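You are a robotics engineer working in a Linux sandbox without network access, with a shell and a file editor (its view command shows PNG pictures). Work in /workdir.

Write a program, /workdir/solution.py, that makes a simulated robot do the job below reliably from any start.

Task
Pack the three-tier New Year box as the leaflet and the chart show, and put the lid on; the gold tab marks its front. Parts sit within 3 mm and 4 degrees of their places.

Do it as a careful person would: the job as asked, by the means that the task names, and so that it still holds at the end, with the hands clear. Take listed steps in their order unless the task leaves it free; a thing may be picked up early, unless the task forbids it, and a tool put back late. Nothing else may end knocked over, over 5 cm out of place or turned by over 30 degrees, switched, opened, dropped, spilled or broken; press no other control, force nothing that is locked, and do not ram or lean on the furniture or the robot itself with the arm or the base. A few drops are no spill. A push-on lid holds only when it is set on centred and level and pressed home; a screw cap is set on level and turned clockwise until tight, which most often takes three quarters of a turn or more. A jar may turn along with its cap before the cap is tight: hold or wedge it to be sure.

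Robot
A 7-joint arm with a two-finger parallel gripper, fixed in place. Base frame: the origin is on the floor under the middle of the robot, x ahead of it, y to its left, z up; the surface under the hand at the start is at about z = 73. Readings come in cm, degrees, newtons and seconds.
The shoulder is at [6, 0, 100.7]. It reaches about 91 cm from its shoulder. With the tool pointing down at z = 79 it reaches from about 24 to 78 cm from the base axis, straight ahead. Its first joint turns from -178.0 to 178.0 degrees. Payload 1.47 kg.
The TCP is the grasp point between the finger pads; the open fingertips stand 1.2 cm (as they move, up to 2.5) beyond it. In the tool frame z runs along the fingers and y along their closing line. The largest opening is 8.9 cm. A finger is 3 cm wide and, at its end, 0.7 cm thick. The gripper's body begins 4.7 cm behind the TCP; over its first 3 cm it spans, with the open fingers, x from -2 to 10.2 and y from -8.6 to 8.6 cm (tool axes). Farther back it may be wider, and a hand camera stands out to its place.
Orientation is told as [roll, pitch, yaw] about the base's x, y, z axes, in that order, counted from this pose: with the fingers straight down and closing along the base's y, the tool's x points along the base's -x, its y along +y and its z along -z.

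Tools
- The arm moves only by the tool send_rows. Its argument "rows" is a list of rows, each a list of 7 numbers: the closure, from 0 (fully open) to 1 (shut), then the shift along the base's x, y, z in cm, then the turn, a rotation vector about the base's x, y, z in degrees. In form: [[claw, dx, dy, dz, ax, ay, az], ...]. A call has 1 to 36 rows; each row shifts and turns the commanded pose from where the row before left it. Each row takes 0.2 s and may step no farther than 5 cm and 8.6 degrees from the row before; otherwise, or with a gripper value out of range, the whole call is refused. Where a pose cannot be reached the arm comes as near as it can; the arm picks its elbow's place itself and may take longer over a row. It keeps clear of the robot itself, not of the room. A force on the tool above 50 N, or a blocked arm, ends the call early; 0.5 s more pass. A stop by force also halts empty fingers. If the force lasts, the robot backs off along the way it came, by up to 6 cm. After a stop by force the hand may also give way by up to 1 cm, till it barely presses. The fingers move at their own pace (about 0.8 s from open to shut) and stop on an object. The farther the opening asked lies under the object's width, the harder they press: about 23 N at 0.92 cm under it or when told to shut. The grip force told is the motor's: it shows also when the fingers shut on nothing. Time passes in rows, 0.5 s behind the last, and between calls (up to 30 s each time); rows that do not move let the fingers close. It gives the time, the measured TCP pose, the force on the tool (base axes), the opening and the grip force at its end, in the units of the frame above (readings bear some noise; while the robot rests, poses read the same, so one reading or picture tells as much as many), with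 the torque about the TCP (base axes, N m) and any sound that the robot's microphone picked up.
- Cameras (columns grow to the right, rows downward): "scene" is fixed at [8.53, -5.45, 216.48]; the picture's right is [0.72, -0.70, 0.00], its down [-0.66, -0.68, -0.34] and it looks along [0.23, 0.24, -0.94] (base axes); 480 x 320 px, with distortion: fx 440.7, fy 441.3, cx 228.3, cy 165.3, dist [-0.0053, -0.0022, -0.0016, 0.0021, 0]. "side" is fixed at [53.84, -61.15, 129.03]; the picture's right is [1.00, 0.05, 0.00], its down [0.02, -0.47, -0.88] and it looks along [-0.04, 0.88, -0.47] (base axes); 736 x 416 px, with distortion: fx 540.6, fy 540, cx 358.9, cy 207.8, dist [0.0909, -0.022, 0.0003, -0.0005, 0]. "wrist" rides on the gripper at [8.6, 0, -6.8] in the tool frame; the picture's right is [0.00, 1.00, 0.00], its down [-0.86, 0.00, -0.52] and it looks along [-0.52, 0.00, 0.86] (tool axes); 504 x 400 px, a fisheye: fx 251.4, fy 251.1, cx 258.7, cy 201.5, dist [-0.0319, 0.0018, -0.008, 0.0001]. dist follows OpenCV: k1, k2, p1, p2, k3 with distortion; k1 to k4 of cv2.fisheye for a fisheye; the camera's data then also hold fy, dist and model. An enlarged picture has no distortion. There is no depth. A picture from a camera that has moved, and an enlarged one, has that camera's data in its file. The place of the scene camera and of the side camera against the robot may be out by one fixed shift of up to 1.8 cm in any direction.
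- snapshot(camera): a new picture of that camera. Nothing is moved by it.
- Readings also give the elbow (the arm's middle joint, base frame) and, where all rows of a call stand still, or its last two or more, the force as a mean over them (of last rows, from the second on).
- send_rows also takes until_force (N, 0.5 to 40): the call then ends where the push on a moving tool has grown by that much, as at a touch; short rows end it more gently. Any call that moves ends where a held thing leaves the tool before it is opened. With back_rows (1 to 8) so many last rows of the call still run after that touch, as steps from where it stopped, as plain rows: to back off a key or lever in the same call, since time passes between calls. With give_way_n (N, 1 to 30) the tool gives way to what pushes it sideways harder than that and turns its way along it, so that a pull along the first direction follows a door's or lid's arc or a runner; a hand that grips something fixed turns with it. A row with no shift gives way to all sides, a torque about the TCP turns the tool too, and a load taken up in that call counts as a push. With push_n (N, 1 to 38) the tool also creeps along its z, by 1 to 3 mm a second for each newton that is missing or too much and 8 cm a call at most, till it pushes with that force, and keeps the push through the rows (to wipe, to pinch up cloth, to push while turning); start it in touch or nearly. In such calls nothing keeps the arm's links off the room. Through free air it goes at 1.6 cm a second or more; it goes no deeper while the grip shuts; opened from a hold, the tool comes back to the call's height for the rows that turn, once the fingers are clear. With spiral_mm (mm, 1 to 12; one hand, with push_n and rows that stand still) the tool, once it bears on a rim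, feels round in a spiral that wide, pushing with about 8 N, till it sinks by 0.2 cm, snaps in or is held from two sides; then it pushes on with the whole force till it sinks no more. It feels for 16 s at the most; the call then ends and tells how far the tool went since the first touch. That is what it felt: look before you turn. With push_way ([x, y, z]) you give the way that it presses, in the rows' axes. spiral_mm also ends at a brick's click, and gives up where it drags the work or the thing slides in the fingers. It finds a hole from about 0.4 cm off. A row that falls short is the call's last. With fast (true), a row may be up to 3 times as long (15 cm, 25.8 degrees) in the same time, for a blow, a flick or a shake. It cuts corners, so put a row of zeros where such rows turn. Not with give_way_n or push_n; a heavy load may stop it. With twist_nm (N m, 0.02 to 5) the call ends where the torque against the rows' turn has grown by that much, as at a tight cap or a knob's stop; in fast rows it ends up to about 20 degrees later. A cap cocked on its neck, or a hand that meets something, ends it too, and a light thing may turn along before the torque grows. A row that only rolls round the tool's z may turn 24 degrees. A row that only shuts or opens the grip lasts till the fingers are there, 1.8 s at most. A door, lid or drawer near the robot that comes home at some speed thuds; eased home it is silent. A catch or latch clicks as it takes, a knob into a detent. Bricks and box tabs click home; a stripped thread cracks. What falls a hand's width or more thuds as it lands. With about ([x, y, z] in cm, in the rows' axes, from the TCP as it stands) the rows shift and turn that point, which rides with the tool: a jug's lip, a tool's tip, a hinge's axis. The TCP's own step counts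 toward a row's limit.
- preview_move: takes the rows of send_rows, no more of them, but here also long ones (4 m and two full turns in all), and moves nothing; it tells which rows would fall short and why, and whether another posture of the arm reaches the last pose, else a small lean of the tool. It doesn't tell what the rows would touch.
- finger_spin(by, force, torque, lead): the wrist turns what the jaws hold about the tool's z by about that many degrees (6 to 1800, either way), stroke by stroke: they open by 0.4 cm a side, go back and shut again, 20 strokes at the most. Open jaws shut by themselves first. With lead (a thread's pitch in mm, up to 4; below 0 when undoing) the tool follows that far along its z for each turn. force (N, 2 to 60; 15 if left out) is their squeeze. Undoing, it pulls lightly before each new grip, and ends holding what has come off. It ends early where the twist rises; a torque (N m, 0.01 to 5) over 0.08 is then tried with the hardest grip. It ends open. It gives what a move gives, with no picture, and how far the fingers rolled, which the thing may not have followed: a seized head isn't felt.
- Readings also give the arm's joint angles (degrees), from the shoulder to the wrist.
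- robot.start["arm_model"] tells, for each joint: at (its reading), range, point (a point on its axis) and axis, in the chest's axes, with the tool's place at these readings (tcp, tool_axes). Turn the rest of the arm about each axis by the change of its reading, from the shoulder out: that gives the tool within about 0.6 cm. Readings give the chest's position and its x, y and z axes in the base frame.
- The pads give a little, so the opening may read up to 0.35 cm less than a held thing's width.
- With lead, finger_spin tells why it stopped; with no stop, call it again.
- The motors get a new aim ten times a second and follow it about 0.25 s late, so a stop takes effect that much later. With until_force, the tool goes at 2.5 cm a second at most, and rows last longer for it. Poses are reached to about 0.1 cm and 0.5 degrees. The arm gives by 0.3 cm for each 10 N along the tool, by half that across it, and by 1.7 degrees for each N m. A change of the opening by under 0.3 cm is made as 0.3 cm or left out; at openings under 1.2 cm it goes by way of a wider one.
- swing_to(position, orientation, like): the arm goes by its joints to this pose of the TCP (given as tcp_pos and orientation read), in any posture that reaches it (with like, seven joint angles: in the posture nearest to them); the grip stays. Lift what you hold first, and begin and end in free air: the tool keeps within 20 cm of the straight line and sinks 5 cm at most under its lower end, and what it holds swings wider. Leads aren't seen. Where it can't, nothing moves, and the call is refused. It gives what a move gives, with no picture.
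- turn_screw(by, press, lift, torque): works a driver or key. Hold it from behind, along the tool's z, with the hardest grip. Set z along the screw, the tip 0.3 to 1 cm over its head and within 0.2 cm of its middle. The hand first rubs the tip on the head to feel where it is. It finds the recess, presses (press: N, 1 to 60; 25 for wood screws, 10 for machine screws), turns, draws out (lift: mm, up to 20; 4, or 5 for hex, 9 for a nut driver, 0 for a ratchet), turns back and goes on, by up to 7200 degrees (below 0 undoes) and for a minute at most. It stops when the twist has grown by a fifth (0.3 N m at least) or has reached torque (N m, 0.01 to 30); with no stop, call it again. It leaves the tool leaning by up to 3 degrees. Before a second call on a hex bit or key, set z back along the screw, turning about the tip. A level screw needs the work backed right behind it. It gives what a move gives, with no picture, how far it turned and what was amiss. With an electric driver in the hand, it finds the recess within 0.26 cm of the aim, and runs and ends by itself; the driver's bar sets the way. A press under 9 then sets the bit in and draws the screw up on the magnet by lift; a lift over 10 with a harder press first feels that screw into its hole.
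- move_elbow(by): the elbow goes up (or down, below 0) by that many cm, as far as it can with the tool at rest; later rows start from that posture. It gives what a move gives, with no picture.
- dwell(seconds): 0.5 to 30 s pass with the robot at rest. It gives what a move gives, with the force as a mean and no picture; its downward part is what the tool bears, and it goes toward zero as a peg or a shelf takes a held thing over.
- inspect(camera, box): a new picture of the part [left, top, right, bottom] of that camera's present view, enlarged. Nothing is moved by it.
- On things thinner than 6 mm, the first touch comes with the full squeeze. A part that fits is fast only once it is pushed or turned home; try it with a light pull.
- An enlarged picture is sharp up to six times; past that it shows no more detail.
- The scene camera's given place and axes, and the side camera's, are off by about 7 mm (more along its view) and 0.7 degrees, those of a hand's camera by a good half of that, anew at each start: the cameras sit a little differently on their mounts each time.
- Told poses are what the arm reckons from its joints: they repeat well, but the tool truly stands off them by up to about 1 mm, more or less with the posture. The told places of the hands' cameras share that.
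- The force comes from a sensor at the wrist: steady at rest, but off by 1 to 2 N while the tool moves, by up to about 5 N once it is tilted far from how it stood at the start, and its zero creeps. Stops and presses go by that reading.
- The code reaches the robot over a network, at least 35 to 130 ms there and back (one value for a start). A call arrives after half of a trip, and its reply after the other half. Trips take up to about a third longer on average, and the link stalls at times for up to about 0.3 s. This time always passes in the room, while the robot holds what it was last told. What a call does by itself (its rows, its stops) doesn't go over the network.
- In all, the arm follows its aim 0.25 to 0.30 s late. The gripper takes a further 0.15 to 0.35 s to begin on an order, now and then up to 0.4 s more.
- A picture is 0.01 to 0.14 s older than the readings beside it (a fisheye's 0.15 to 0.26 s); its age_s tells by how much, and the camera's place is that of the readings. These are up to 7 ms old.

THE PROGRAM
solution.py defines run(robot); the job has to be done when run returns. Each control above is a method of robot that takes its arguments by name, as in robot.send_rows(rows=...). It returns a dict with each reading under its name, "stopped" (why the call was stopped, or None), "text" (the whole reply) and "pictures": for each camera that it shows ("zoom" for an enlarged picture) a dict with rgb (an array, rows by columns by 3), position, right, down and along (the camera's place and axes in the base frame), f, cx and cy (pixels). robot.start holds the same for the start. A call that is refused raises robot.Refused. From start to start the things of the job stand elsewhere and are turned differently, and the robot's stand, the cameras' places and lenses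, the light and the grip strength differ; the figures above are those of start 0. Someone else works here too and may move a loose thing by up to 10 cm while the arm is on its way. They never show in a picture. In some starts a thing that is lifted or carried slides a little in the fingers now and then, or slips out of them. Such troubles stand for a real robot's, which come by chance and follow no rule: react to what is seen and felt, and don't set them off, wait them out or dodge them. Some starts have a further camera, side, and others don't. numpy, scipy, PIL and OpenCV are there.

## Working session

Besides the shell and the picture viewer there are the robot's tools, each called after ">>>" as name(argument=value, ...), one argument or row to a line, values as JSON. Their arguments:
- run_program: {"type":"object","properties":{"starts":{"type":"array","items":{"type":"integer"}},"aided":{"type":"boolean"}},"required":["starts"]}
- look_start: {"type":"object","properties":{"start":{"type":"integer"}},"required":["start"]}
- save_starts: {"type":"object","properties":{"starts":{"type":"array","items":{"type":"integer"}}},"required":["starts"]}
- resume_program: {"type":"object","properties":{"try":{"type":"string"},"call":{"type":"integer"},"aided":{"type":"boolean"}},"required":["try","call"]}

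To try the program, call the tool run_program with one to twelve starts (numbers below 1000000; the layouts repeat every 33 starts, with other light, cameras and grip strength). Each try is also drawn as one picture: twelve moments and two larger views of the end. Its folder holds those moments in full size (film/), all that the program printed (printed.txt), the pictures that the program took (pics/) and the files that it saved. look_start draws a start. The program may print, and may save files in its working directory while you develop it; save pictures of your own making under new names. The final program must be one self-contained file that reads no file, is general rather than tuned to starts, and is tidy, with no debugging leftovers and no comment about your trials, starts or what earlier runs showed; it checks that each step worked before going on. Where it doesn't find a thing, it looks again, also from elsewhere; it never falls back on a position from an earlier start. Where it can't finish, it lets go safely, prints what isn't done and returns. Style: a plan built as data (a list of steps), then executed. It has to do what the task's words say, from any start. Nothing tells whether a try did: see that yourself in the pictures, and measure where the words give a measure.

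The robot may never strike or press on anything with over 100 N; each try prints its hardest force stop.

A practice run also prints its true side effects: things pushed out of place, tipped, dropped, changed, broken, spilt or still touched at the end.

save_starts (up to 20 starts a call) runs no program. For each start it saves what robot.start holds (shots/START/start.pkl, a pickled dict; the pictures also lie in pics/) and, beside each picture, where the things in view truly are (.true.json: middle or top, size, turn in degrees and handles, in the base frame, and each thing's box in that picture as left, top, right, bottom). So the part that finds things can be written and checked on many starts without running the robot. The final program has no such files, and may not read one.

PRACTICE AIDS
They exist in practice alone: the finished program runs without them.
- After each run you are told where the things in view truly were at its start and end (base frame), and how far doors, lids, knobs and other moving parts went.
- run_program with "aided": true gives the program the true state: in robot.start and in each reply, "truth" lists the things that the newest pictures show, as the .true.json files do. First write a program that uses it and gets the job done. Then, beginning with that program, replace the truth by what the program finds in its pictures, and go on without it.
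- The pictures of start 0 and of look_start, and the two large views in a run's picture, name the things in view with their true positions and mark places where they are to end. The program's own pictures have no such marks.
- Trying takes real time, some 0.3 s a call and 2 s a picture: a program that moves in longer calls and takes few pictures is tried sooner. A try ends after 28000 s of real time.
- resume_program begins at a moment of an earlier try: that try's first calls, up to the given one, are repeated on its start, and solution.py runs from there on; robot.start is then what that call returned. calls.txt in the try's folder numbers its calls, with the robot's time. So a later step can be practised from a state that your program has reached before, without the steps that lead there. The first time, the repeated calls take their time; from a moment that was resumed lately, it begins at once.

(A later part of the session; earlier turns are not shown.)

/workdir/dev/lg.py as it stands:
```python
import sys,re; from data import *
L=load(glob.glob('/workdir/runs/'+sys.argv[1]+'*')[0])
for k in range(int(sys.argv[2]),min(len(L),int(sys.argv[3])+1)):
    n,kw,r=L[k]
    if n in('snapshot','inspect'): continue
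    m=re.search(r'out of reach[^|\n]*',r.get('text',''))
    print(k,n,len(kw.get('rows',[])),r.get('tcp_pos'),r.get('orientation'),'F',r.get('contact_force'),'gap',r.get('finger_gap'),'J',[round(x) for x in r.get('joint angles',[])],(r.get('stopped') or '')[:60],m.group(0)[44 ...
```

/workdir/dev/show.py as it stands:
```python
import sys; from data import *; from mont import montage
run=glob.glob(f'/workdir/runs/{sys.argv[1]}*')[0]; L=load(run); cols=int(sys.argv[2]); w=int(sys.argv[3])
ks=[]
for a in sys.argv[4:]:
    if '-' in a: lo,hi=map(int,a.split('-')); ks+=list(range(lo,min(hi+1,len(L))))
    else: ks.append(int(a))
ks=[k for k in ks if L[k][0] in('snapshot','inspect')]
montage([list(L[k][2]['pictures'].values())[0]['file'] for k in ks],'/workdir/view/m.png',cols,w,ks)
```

```bash
cd /workdir && grep -v '^$' runs/036_start114/printed.txt | grep -A42 "STATE step bottom tier: divider from left" | head -43 | cut -c1-170; cd dev;  python3 lg.py 036_start114 82 96; python3 show.py 036_start114 3 500 87 94 101 108 238 270; grep "see_held.*divider" ../runs/036_start114/printed.txt | cut -c1-150
```

```text
   [80] STATE step bottom tier: divider from left to right
   [82] refine Divider first lower divider: at [51.27 55.13 77.62] yaw 100.3 tilt 0.0 d [ 0.02 -0.1   0.22] sup 0.95
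   [83] lower f4.0: -0.06 over; side [-0.02  0.06] [-0.   -0.2  -0.11] F [-0.3, 0.3, 0.4] roll -51 
   [87] see_held first lower divider: at [54.9  10.65 85.19] yaw 86.22 d [0.01 0.06 0.38] [ 0.   -0.04  0.13] sup 0.97
   [90] feel 0.04: STOP [-0.36 -0.05  0.02] [0.01 0.14 0.06] F [0.1, -0.7, 0.2]
   [91] feel 0.15: STOP [ 0.35 -0.09 -0.8 ] [-0.2  -3.46 -0.05] F [-0.1, 0.4, 0.1]
   [94] see_held first lower divider: at [54.96 10.86 85.11] yaw 86.36 d [0.09 0.03 0.34] [ 0.   -0.04  0.04] sup 1.00
   [97] feel 0.04: STOP [-0.37  0.02  0.03] [ 0.14 -0.02  0.28] F [0.0, -0.6, 0.2]
   [98] feel 0.15: STOP [ 0.33  0.06 -0.88] [ 0.1  -4.02 -0.01] F [-0.9, -1.1, 1.4]
   [101] see_held first lower divider: at [54.93 10.96 84.91] yaw 86.19 d [0.08 0.01 0.1 ] [-0.    0.    0.03] sup 1.00
   [104] feel 0.04: STOP [-0.44 -0.07  0.13] [-0.19  0.68  0.01] F [-0.1, -0.6, 0.1]
   [105] feel 0.15: STOP [ 0.35  0.   -0.8 ] [ 0.1  -3.52  0.12] F [-0.3, -0.8, 0.2]
   [108] see_held first lower divider: at [54.98 10.97 84.8 ] yaw 86.34 d [-0.02  0.01 -0.02] [0.   0.02 0.05] sup 1.00
   [111] feel 0.04: STOP [-0.44 -0.05  0.09] [-0.11  0.36 -0.18] F [-0.6, -0.6, 0.1]
   [112] feel 0.15: STOP [ 0.28  0.02 -0.68] [ 0.11 -2.34  0.22] F [-0.3, -0.4, 0.1]
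first lower divider: the first lower divider does not go in
   [113] NEXT first lower divider of 1 ways: width 0.4 open 1.5 pick [54.89  9.9  85.84] up [-0.03 -0.01 -1.  ] -> place [ 50.8  -23.36  77.6 ] up [ 0.  0. -1.] part up [
   [115] lower f3.0: 2.70 over; side [-0.08 -0.04] [ 0.    0.66 -0.34] F [-0.1, -0.1, 0.6] roll -13 STOP
   [117] lower f3.0: 2.74 over; side [0.   0.01] [0.1  0.16 0.36] F [-0.8, 0.5, 1.3] roll -13 STOP
   [119] lower f3.0: 2.80 over; side [0.07 0.04] [-0.2  -0.44 -0.14] F [-0.2, 0.2, 0.7] roll -13 STOP
   [121] lower f3.0: 2.73 over; side [-0.03 -0.02] [ 0.1   0.26 -0.14] F [-0.7, 0.3, 1.0] roll -12 STOP
   [123] lower f3.0: 2.71 over; side [ 0.02 -0.  ] [ 0.2   0.26 -0.14] F [-0.5, 0.3, 0.9] roll -13 STOP
   [125] lower f3.0: 2.71 over; side [-0.01 -0.02] [ 0.   -0.04  0.16] F [-0.6, 0.4, 1.1] roll -13 STOP
   [127] lower f3.0: 2.72 over; side [0.02 0.05] [ 0.   -0.04  0.16] F [-0.9, 0.4, 1.3] roll -12 STOP
   [129] lower f3.0: 2.21 over; side [-0.05 -0.02] [ 0.   -0.04  0.16] F [-0.5, 0.3, 1.2] roll -13 STOP
   [133] retrace Divider first lower divider: at [ 52.23 -23.81  78.79] yaw -15.1 tilt 0.0 d [ 0.03 -0.08 -0.02] sup 0.77
   [134] lower f4.0: 0.05 over; side [-0.03  0.01] [-0.   -0.3  -0.33] F [-0.3, 0.0, 0.4] roll -12 
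first lower divider: the fingers did not get hold of the first lower divider
   [137] STATE step bottom tier: divider from left to right
   [143] FELL BACK first lower divider False
   [151] likeliest 206000: at [ 53.23 -20.1   74.17] up [-0.    1.    0.02] score 0.48
   [157] likeliest 65106: at [ 53.23 -20.07  74.26] up [ 0.01  1.   -0.01] score 0.48
   [157] LOCATED first lower divider middle [ 52.77 -21.84  74.34] up [ 0. -1. -0.] score 0.48 truth ([52.8, -21.8, 74.2], 90)
   [157] NEXT first lower divider of 46 ways: width 3.6 open 5.0 pick [ 50.49 -21.23  77.46] up [ 0.71 -0.   -0.71] -> place [50.53  7.54 84.85] up [-0.66 -0.   -0.75] pa
   [159] retrace Divider first lower divider: at [ 53.11 -20.08  74.21] yaw -14.8 tilt 90.0 d [-0.12  0.13 -0.02] sup 1.00
   [160] lower f4.0: -0.03 over; side [-0.03 -0.04] [-0.24 -0.1  -0.06] F [-0.2, 0.3, 0.1] roll -11 
   [161] lower f3.0: 0.53 over; side [ 0.37 -0.02] [-0.21 -0.2   0.01] F [-0.3, 0.0, 0.6] roll -11 STOP
   [167] lower f3.0: 0.64 over; side [-0.44  0.04] [ 0.3  -0.   -0.18] F [-0.8, -0.2, 0.8] roll 14 STOP
   [169] NEXT first lower divider of 156 ways: width 0.4 open 3.0 pick [47.43 10.59 87.02] up [-0.7   0.07 -0.71] -> place [ 47.81 -22.56  77.7 ] up [ 0.71 -0.   -0.71] p
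   [171] retrace Divider first lower divider: at [47.72  9.51 82.44] yaw 0.2 tilt 89.7 d [ 0.   -0.04  0.01] sup 0.95
   [172] lower f4.0: -0.05 over; side [0.08 0.05] [0.19 0.33 0.14] F [0.0, -0.1, 0.2] roll -70 
   [177] lower f3.0: 1.42 over; side [ 1.06 -0.01] [-0.08  0.4  -0.19] F [-0.1, 0.2, 0.5] roll -13 STOP
   [187] FELL BACK first lower divider True
83 send_rows 16 [51.6, 53.65, 78.55] [0.0, -0.2, -79.6] F [-0.3, 0.3, 0.4] gap 1.54 J [41, 63, 18, 51, -18, 68, -44]   
84 send_rows 1 [51.61, 53.65, 78.57] [0.0, -0.2, -79.6] F [-0.1, 0.3, 0.3] gap 0.38 J [41, 63, 18, 51, -18, 68, -44]   
85 send_rows 7 [51.59, 53.62, 83.1] [0.0, -0.2, -79.6] F [-0.2, 0.5, 0.0] gap 0.38 J [42, 61, 18, 49, -17, 73, -44]   
86 send_rows 21 [54.86, 9.11, 85.76] [-0.2, 0.0, -93.8] F [-0.1, 0.2, 0.1] gap 0.38 J [-3, 14, 14, 120, -4, 48, -72]   
88 send_rows 3 [54.95, 9.37, 86.39] [0.0, -7.1, -93.9] F [-0.1, 0.0, 0.2] gap 0.38 J [1, 14, 13, 117, -13, 52, -64]   
89 send_rows 11 [54.91, 9.37, 84.46] [-0.1, -7.1, -93.9] F [-0.4, 0.2, 0.2] gap 0.38 J [2, 16, 12, 118, -14, 49, -64]   
90 send_rows 22 [54.93, 9.85, 84.49] [0.0, -7.1, -93.9] F [0.1, -0.7, 0.2] gap 0.38 J [2, 16, 13, 118, -14, 50, -63] stopped in row 18: the force on the tool changed by as much   
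91 send_rows 11 [54.88, 9.67, 84.23] [0.2, -3.7, -93.8] F [-0.1, 0.4, 0.1] gap 0.38 J [0, 16, 13, 119, -10, 47, -67] stopped in row 7: the force on the tool changed by as much a  
92 send_rows 4 [54.9, 9.74, 85.36] [0.0, -3.0, -93.8] F [-0.4, 0.4, 0.2] gap 0.38 J [-1, 15, 14, 119, -8, 48, -68]   
93 send_rows 2 [54.95, 9.32, 85.34] [-0.1, 0.2, -93.7] F [-0.2, 0.2, 0.4] gap 0.38 J [-3, 14, 14, 120, -4, 47, -72]   
95 send_rows 3 [55.02, 9.41, 86.03] [0.1, -6.8, -94.2] F [-0.4, 0.3, 0.4] gap 0.38 J [1, 15, 13, 117, -13, 51, -64]   
96 send_rows 11 [55.03, 9.45, 84.13] [-0.1, -7.2, -94.2] F [-0.1, 0.2, 0.4] gap 0.38 J [2, 17, 12, 118, -14, 49, -63]   
   [87] see_held first lower divider: at [54.9  10.65 85.19] yaw 86.22 d [0.01 0.06 0.38] [ 0.   -0.04  0.13] sup 0.97
   [94] see_held first lower divider: at [54.96 10.86 85.11] yaw 86.36 d [0.09 0.03 0.34] [ 0.   -0.04  0.04] sup 1.00
   [101] see_held first lower divider: at [54.93 10.96 84.91] yaw 86.19 d [0.08 0.01 0.1 ] [-0.    0.    0.03] sup 1.00
   [108] see_held first lower divider: at [54.98 10.97 84.8 ] yaw 86.34 d [-0.02  0.01 -0.02] [0.   0.02 0.05] sup 1.00
   [239] see_held first lower divider: at [55.04 11.08 85.27] yaw 86.26 d [0.07 0.04 0.49] [-0.   -0.06  0.1 ] sup 0.88
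   [271] see_held first crossing divider: at [55.11 11.04 85.12] yaw -3.51 d [-0.   -0.03  0.34] [ 0.   -0.05 -0.13] sup 0.61
   [392] see_held second lower divider: at [55.09 11.03 90.32] yaw 86.54 d [0.02 0.04 0.31] [ 0.   -0.04  0.  ] sup 0.62
   [410] see_held second crossing divider: at [55.04 11.17 90.25] yaw -3.70 d [-0.01  0.02  0.29] [ 0.   -0.04 -0.03] sup 0.62
   [542] see_held third lower divider: at [55.12 11.18 95.61] yaw 86.32 d [-0.04 -0.02  0.41] [-0.   -0.06 -0.08] sup 0.62
   [604] see_held short divider: at [52.   11.36 95.38] yaw 176.05 d [0.   0.04 0.19] [ 0.    0.02 -0.05] sup 0.20
```

```bash
cd /workdir/dev && cat ov.py | head -40; python3 show.py 036_start114 3 500 87 101 239 271 392 604
```

```text
"""overlay of located poses: ov.py RUN call... (calls with a LOCATED line)"""
import sys; from off import *
run=glob.glob(f'/workdir/runs/{sys.argv[1]}*')[0]; ks=list(map(int,sys.argv[2:]))
V,L=views_of(run,set(k-j for k in ks for j in (0,2,4,6,8,10))); V={v.call:v for v in V}
KIND={k.__name__:k for k in (Tier,BottomTier,Lid,Rack,Tray,Cup,Divider,CrossDivider,ShortDivider)}
err=[e[2]['camera_error'] for e in L if 'camera_error' in e[2]]
if not err: err=[pickle.load(open(sorted(glob.glob(run+'/state_*.pkl'))[0],'rb'))['error']]
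rows=[]
for k in ks:
    d=[x for x in L[k][2]['dbg'] if x[0]=='locate'][-1]; part=KIND[d[1]](d[2]); P=d[4]; ims=[]
    for j in (8,4,2,0):
        if k-j not in V: ims.append(np.zeros((300,300,3),np.uint8)); continue
        v=V[k-j]; v.camera.error=err[-1]; im=bgr(v.rgb).copy()
        for q in v.project(carry(P,part.shape().edges(carry(np.linalg.inv(P),v.eye))[0].points)): cv2.circle(im,tuple(np.int32(q)),2,(0,255,0),-1)
        im=cv2.resize(im,(300,300),interpolation=cv2.INTER_AREA); cv2.putText(im,str(k-j),(2,12),0,0.45,(255,0,0),1); ims.append(im)
    rows.append(np.hstack(ims))
cv2.imwrite('/workdir/view/m.png',np.vstack(rows))
```

View /workdir/view/m.png

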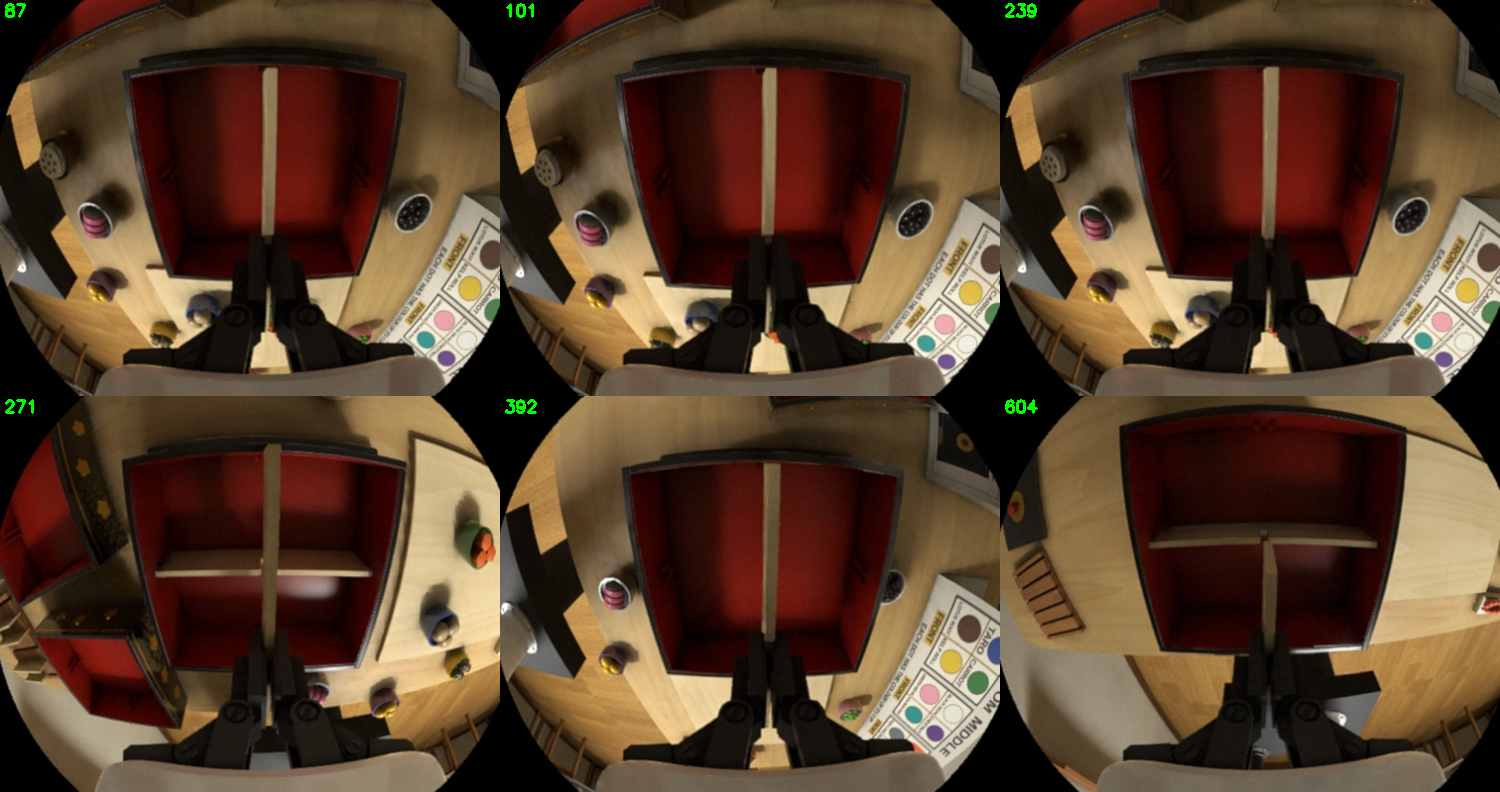

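```bash
cd /workdir/dev && python3 show.py 036_start117 4 380 112 608 612 614 616 638 642 646; grep -v '^$' ../runs/036_start117/printed.txt | grep -A22 "STATE step top tier: divider from left" | head -30 | cut -c1-170
```

```text
   [606] STATE step top tier: divider from left to right
   [606] NEXT third lower divider of 80 ways: width 3.6 open 5.0 pick [ 3.13 62.99 79.33] up [-0.55  0.22 -0.81] -> place [46.71 35.88 97.32] up [ 0.78 -0.   -0.63] part 
   [608] retrace Divider third lower divider: at [ 5.92 59.46 75.78] yaw -38.1 tilt 77.4 d [-0.  0.  0.] sup 0.00
third lower divider: the third lower divider is not where it was
   [610] STATE step top tier: divider from left to right
   [616] FELL BACK third lower divider True
   [618] retrace Divider third lower divider: at [ 7.7  61.91 76.93] yaw 141.1 tilt 0.0 d [ 0.   -0.14 -0.03] sup 0.42
third lower divider: the third lower divider is not where it was
   [620] STATE step top tier: divider from left to right
   [626] FELL BACK third lower divider True
   [628] retrace Divider third lower divider: at [ 8.24 61.37 76.97] yaw 141.4 tilt 0.0 d [ 0.   -0.09 -0.01] sup 0.32
third lower divider: the third lower divider is not where it was
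   [630] STATE step top tier: divider from left to right
   [636] FELL BACK third lower divider True
   [638] retrace Divider third lower divider: at [ 8.35 61.37 76.93] yaw 141.0 tilt 0.0 d [-0.08 -0.13 -0.02] sup 0.49
   [639] lower f4.0: 0.01 over; side [ 0.07 -0.01] [-0.    0.1   0.09] F [-0.3, -0.8, -0.9] roll -54 
third lower divider: the fingers did not get hold of the third lower divider
   [642] STATE step top tier: divider from left to right
   [648] FELL BACK third lower divider True
   [650] retrace Divider third lower divider: at [ 8.32 61.42 76.87] yaw -38.7 tilt 0.0 d [ 0.04  0.15 -0.01] sup 0.37
   [651] lower f4.0: 0.12 over; side [-0.06  0.02] [ 0.2   0.2  -0.32] F [-0.3, -0.5, -1.0] roll 128 
third lower divider: the fingers did not get hold of the third lower divider
   [654] STATE step top tier: divider from left to right
   [660] FELL BACK third lower divider True
   [662] retrace Divider third lower divider: at [ 8.27 61.42 76.89] yaw 141.0 tilt 0.0 d [-0.01 -0.12 -0.02] sup 0.44
   [663] lower f4.0: -0.00 over; side [0.   0.06] [-0.1   0.2  -0.13] F [-0.2, -0.4, -1.2] roll -54 
third lower divider: the fingers did not get hold of the third lower divider
   [666] STATE step top tier: divider from left to right
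   [672] FELL BACK third lower divider True
   [674] retrace Divider third lower divider: at [ 8.25 61.4  76.83] yaw -38.7 tilt 0.0 d [ 0.    0.08 -0.  ] sup 0.33
```

View /workdir/view/m.png

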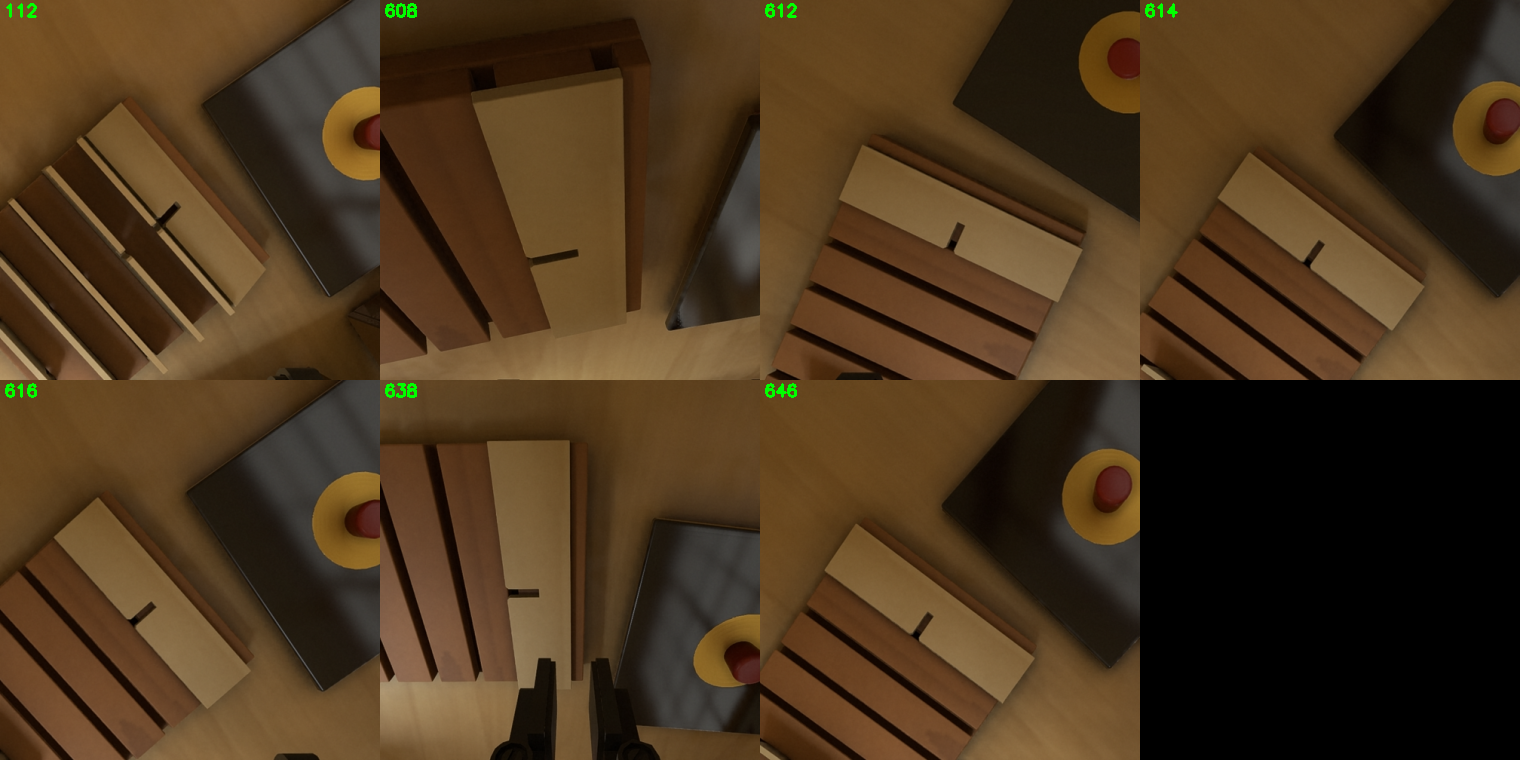

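```bash
cd /workdir; wc -l src/*.py; cat src/00_head.py src/10_geometry.py src/20_arm.py
```

```text
    41 src/00_head.py
   134 src/10_geometry.py
    94 src/20_arm.py
   194 src/30_camera.py
   144 src/35_edges.py
   151 src/37_search.py
   460 src/40_parts.py
   232 src/50_room.py
   186 src/60_hand.py
   235 src/70_finder.py
   292 src/80_packer.py
    48 src/90_plan.py
  2211 total
"""Packs the three-tier New Year box. Lengths are in cm, angles in degrees, forces in N."""
import contextlib
import copy
import itertools
import math
from dataclasses import dataclass, replace
from functools import cached_property

import cv2
import numpy as np
from scipy import ndimage
from scipy.optimize import least_squares, linear_sum_assignment
from scipy.spatial import ConvexHull
from scipy.spatial.transform import Rotation

TABLE = 73.0
SHOULDER = np.array([6.0, 0.0, 100.7])


class Trouble(Exception):
    """Something did not work, and may work at another go."""


class Stuck(Trouble):
    """The arm did not get to its goal."""


class HemmedIn(Trouble):
    """There is no room to get at a part."""


class Missing(Trouble):
    """A part was not found anywhere."""


class NotThere(Trouble):
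    """A part is not where it was last seen."""


class Dropped(NotThere):
    """The held part has left the fingers."""
# ---------------------------------------------------------------- geometry

UP = np.array([0.0, 0.0, 1.0])
FINGERS_DOWN = np.diag([1.0, -1.0, -1.0])


def wrap(angle, period=360.0):
    return (angle + period / 2) % period - period / 2


def toward(angle):
    return np.array([math.cos(math.radians(angle)), math.sin(math.radians(angle)), 0.0])


def bearing(vector):
    return math.degrees(math.atan2(vector[1], vector[0]))


def turn(vector):
    return Rotation.from_rotvec(np.array(vector, float), degrees=True).as_matrix()


def turn_of(matrix):
    return Rotation.from_matrix(matrix).as_rotvec(degrees=True)


def frame(position=(0, 0, 0), axes=None, yaw=0.0):
    pose = np.eye(4)
    pose[:3, :3] = turn(UP * yaw) if axes is None else axes
    pose[:3, 3] = position
    return pose


def carry(pose, points):
    return np.asarray(points, float) @ pose[:3, :3].T + pose[:3, 3]


def carry_all(poses, points):
    return points @ poses[:, :3, :3].transpose(0, 2, 1) + poses[:, None, :3, 3]


def shifted(pose, shift):
    return frame(pose[:3, 3] + shift, pose[:3, :3])


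def raised(pose, height):
    return shifted(pose, UP * max(0.0, height - pose[2, 3]))


def turned(pose, yaw):
    return pose @ frame(yaw=yaw)


def nudged(pose, step):
    """The pose moved by a shift and a turn, both in its own axes."""
    return pose @ frame(step[:3], turn(step[3:]))


def yaw_of(pose):
    return bearing(pose[:3, 0])


def tilt_of(pose):
    return math.degrees(math.acos(min(1.0, abs(pose[2, 2]))))


def levelled(pose, within):
    """The pose with its steepest axis set plumb, if that leans by less than so much."""
    axis = max(np.r_[pose[:3, :3].T, -pose[:3, :3].T], key=lambda axis: axis[2])
    lean = math.degrees(math.acos(min(1.0, axis[2])))
    return frame(pose[:3, 3], turn(lean_toward(bearing(axis), lean)) @ pose[:3, :3]) if lean < within else pose


def apart(a, b):
    return math.hypot(a[0] - b[0], a[1] - b[1])


def angle_between(a, b):
    return float(np.linalg.norm(turn_of(a[:3, :3].T @ b[:3, :3])))


def backed(hand, by):
    """A hand pose moved level, away from its camera's side."""
    return shifted(hand, -toward(heading_and_lean(hand)[0]) * by)


def hand_at(position, heading, lean=(0, 0, 0)):
    """A hand pose: its camera stands toward heading, and lean turns it from the vertical."""
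    return frame(position, turn(lean) @ turn(UP * heading) @ FINGERS_DOWN)


def lean_toward(direction, angle):
    """The lean that swings the fingertips toward a direction."""
    return toward(direction - 90) * angle


def heading_and_lean(hand):
    axis = np.cross(-UP, hand[:3, 2])
    lean = axis / max(np.linalg.norm(axis), 1e-9) * tilt_of(hand)
    return bearing(turn(-lean) @ hand[:3, 0]), lean


def ring(radius, height, step=15):
    return [toward(angle) * radius + UP * height for angle in range(0, 360, step)]


def corners(low, high):
    return np.array(list(itertools.product(*zip(low, high))), float)


def distance_to(body, points):
    """How far points lie from the footprint of a body, which is given by its corners."""
    middle, size, yaw = cv2.minAreaRect(np.float32(body[:, :2]))
    local = (points[..., :2] - middle) @ turn(UP * yaw)[:2, :2]
    return np.linalg.norm(np.maximum(np.abs(local) - np.divide(size, 2), 0), axis=-1)


def clearance(points, pose, blocks, most):
    """How near some points come to the blocks of a body at a pose; most, if they stay farther off."""
    local, blocks = carry(np.linalg.inv(pose), points), np.array(blocks, float)
    local = local[((local > blocks.min((0, 1)) - most) & (local < blocks.max((0, 1)) + most)).all(1)]
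    beyond = np.abs(local[:, None] - blocks.mean(1)) - np.ptp(blocks, axis=1) / 2
    return np.linalg.norm(np.maximum(beyond, 0), axis=-1).min(initial=most)


def skin(blocks, spacing=0.6):
    """Points all over the faces of some blocks."""
    points = []
    for low, high in blocks:
        grid = np.stack(np.meshgrid(*[np.linspace(a, b, 2 + int(abs(b - a) / spacing)) for a, b in zip(low, high)]), -1)
        outer = np.ones(grid.shape[:3], bool)
        outer[1:-1, 1:-1, 1:-1] = False
        points.append(grid[outer])
    return np.concatenate(points)
# ---------------------------------------------------------------- arm

WIDEST = 8.88
READ_AXES = np.diag([-1.0, 1.0, -1.0])


def azimuth(position):
    return bearing(np.asarray(position) - SHOULDER)


def polar(hand):
    """Azimuth, radius, height, wrist roll and lean of a hand pose, as seen from the shoulder."""
    heading, lean = heading_and_lean(hand)
    angle = azimuth(hand[:3, 3])
    return np.r_[angle, apart(hand[:3, 3], SHOULDER), hand[2, 3], wrap(angle - heading), turn(-UP * angle) @ lean]


def from_polar(state):
    angle, radius, height, roll = state[:4]
    position = SHOULDER * [1, 1, 0] + toward(angle) * radius + UP * height
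    return hand_at(position, angle - roll, turn(UP * angle) @ state[4:])


class Arm:
    """Moves the hand and keeps its latest readings. Rows add to the commanded pose, which aim keeps track of."""

    def __init__(self, robot):
        self.robot = robot
        self.claw = 0.0
        self.read(robot.start)

    def read(self, reply):
        axes = Rotation.from_euler("xyz", reply["orientation"], degrees=True).as_matrix()
        self.pose = self.aim = frame(reply["tcp_pos"], axes @ READ_AXES)
        self.gap = reply["finger_gap"]
        self.joints = reply["joint angles"]
        self.stopped = reply["stopped"]

    def follow(self, poses, rest=1, **options):
        """Goes through the poses, a row for each. Tells whether it got through."""
        rows, last = [], self.aim
        for pose in list(poses) + [poses[-1]] * rest:
            step = np.r_[pose[:3, 3] - last[:3, 3], turn_of(pose[:3, :3] @ last[:3, :3].T)]
            pieces = max(1, math.ceil(np.linalg.norm(step[:3]) / 4.9), math.ceil(np.linalg.norm(step[3:]) / 8.5))
            rows += [[self.claw] + [float(v) for v in step / pieces]] * pieces
            last = pose
        for first in range(0, len(rows), 36):
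            self.read(self.robot.send_rows(rows=rows[first:first + 36], **options))
            if self.stopped:
                return False
        miss = np.linalg.inv(last) @ self.pose
        if "push_n" in options:
            return True
        if np.linalg.norm(miss[:3, 3]) > 0.6 or angle_between(last, self.pose) > 4:
            self.stopped = "fell short of its goal"
            return False
        self.aim = nudged(last, 0.25 * np.r_[miss[:3, 3].clip(-0.15, 0.15), turn_of(miss[:3, :3]).clip(-0.6, 0.6)])
        return True

    def line(self, goal, pace=3.0, start=None):
        """Poses on the straight way to the goal, pace apart."""
        start = self.pose if start is None else start
        shift, spin = goal[:3, 3] - start[:3, 3], turn_of(goal[:3, :3] @ start[:3, :3].T)
        count = max(1, math.ceil(np.linalg.norm(shift) / pace), math.ceil(np.linalg.norm(spin) / min(8.0, 5 * pace)))
        return [frame(start[:3, 3] + shift * k / count, turn(spin * k / count) @ start[:3, :3]) for k in range(1, count + 1)]

    def arc(self, goal, pace=4.0, start=None):
        """Poses on a way to the goal that keeps away from the shoulder, and the wrist off its stop."""
        start = self.pose if start is None else start
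        a, b = polar(start), polar(goal)
        length = math.hypot(math.radians(b[0] - a[0]) * max(a[1], b[1]), *(b[1:3] - a[1:3]))
        spin = abs(b[0] - b[3] - a[0] + a[3]) + np.linalg.norm(b[4:] - a[4:])
        count, poses = max(1, math.ceil(length / pace), math.ceil(spin / 8.0)), []
        for share in np.arange(1, count + 1) / count:
            state, chord = a + (b - a) * share, start[:3, 3] + (goal[:3, 3] - start[:3, 3]) * share
            state[:2] = azimuth(chord), max(apart(chord, SHOULDER), min(a[1], b[1], 45.0))
            poses.append(from_polar(state))
        return poses

    def set_opening(self, opening):
        """Sets the opening that the next rows ask for."""
        self.claw = float(np.clip(1 - opening / WIDEST, 0, 1))

    def move_fingers(self, opening):
        self.set_opening(opening)
        self.follow([self.aim], rest=0)

    def square_up(self):
        """Swings to a high pose with the elbow on top."""
        angle = float(np.clip(azimuth(self.pose[:3, 3]), -60, 85))
        pose = from_polar(np.r_[angle, 45, 105, 0, 0, 0, 0])
        orientation = Rotation.from_matrix(pose[:3, :3] @ READ_AXES).as_euler("xyz", degrees=True)
        self.read(self.robot.swing_to(position=pose[:3, 3].tolist(), orientation=orientation.tolist(),
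                                      like=[angle, 0, 0, 105, 0, 75, 0]))
```

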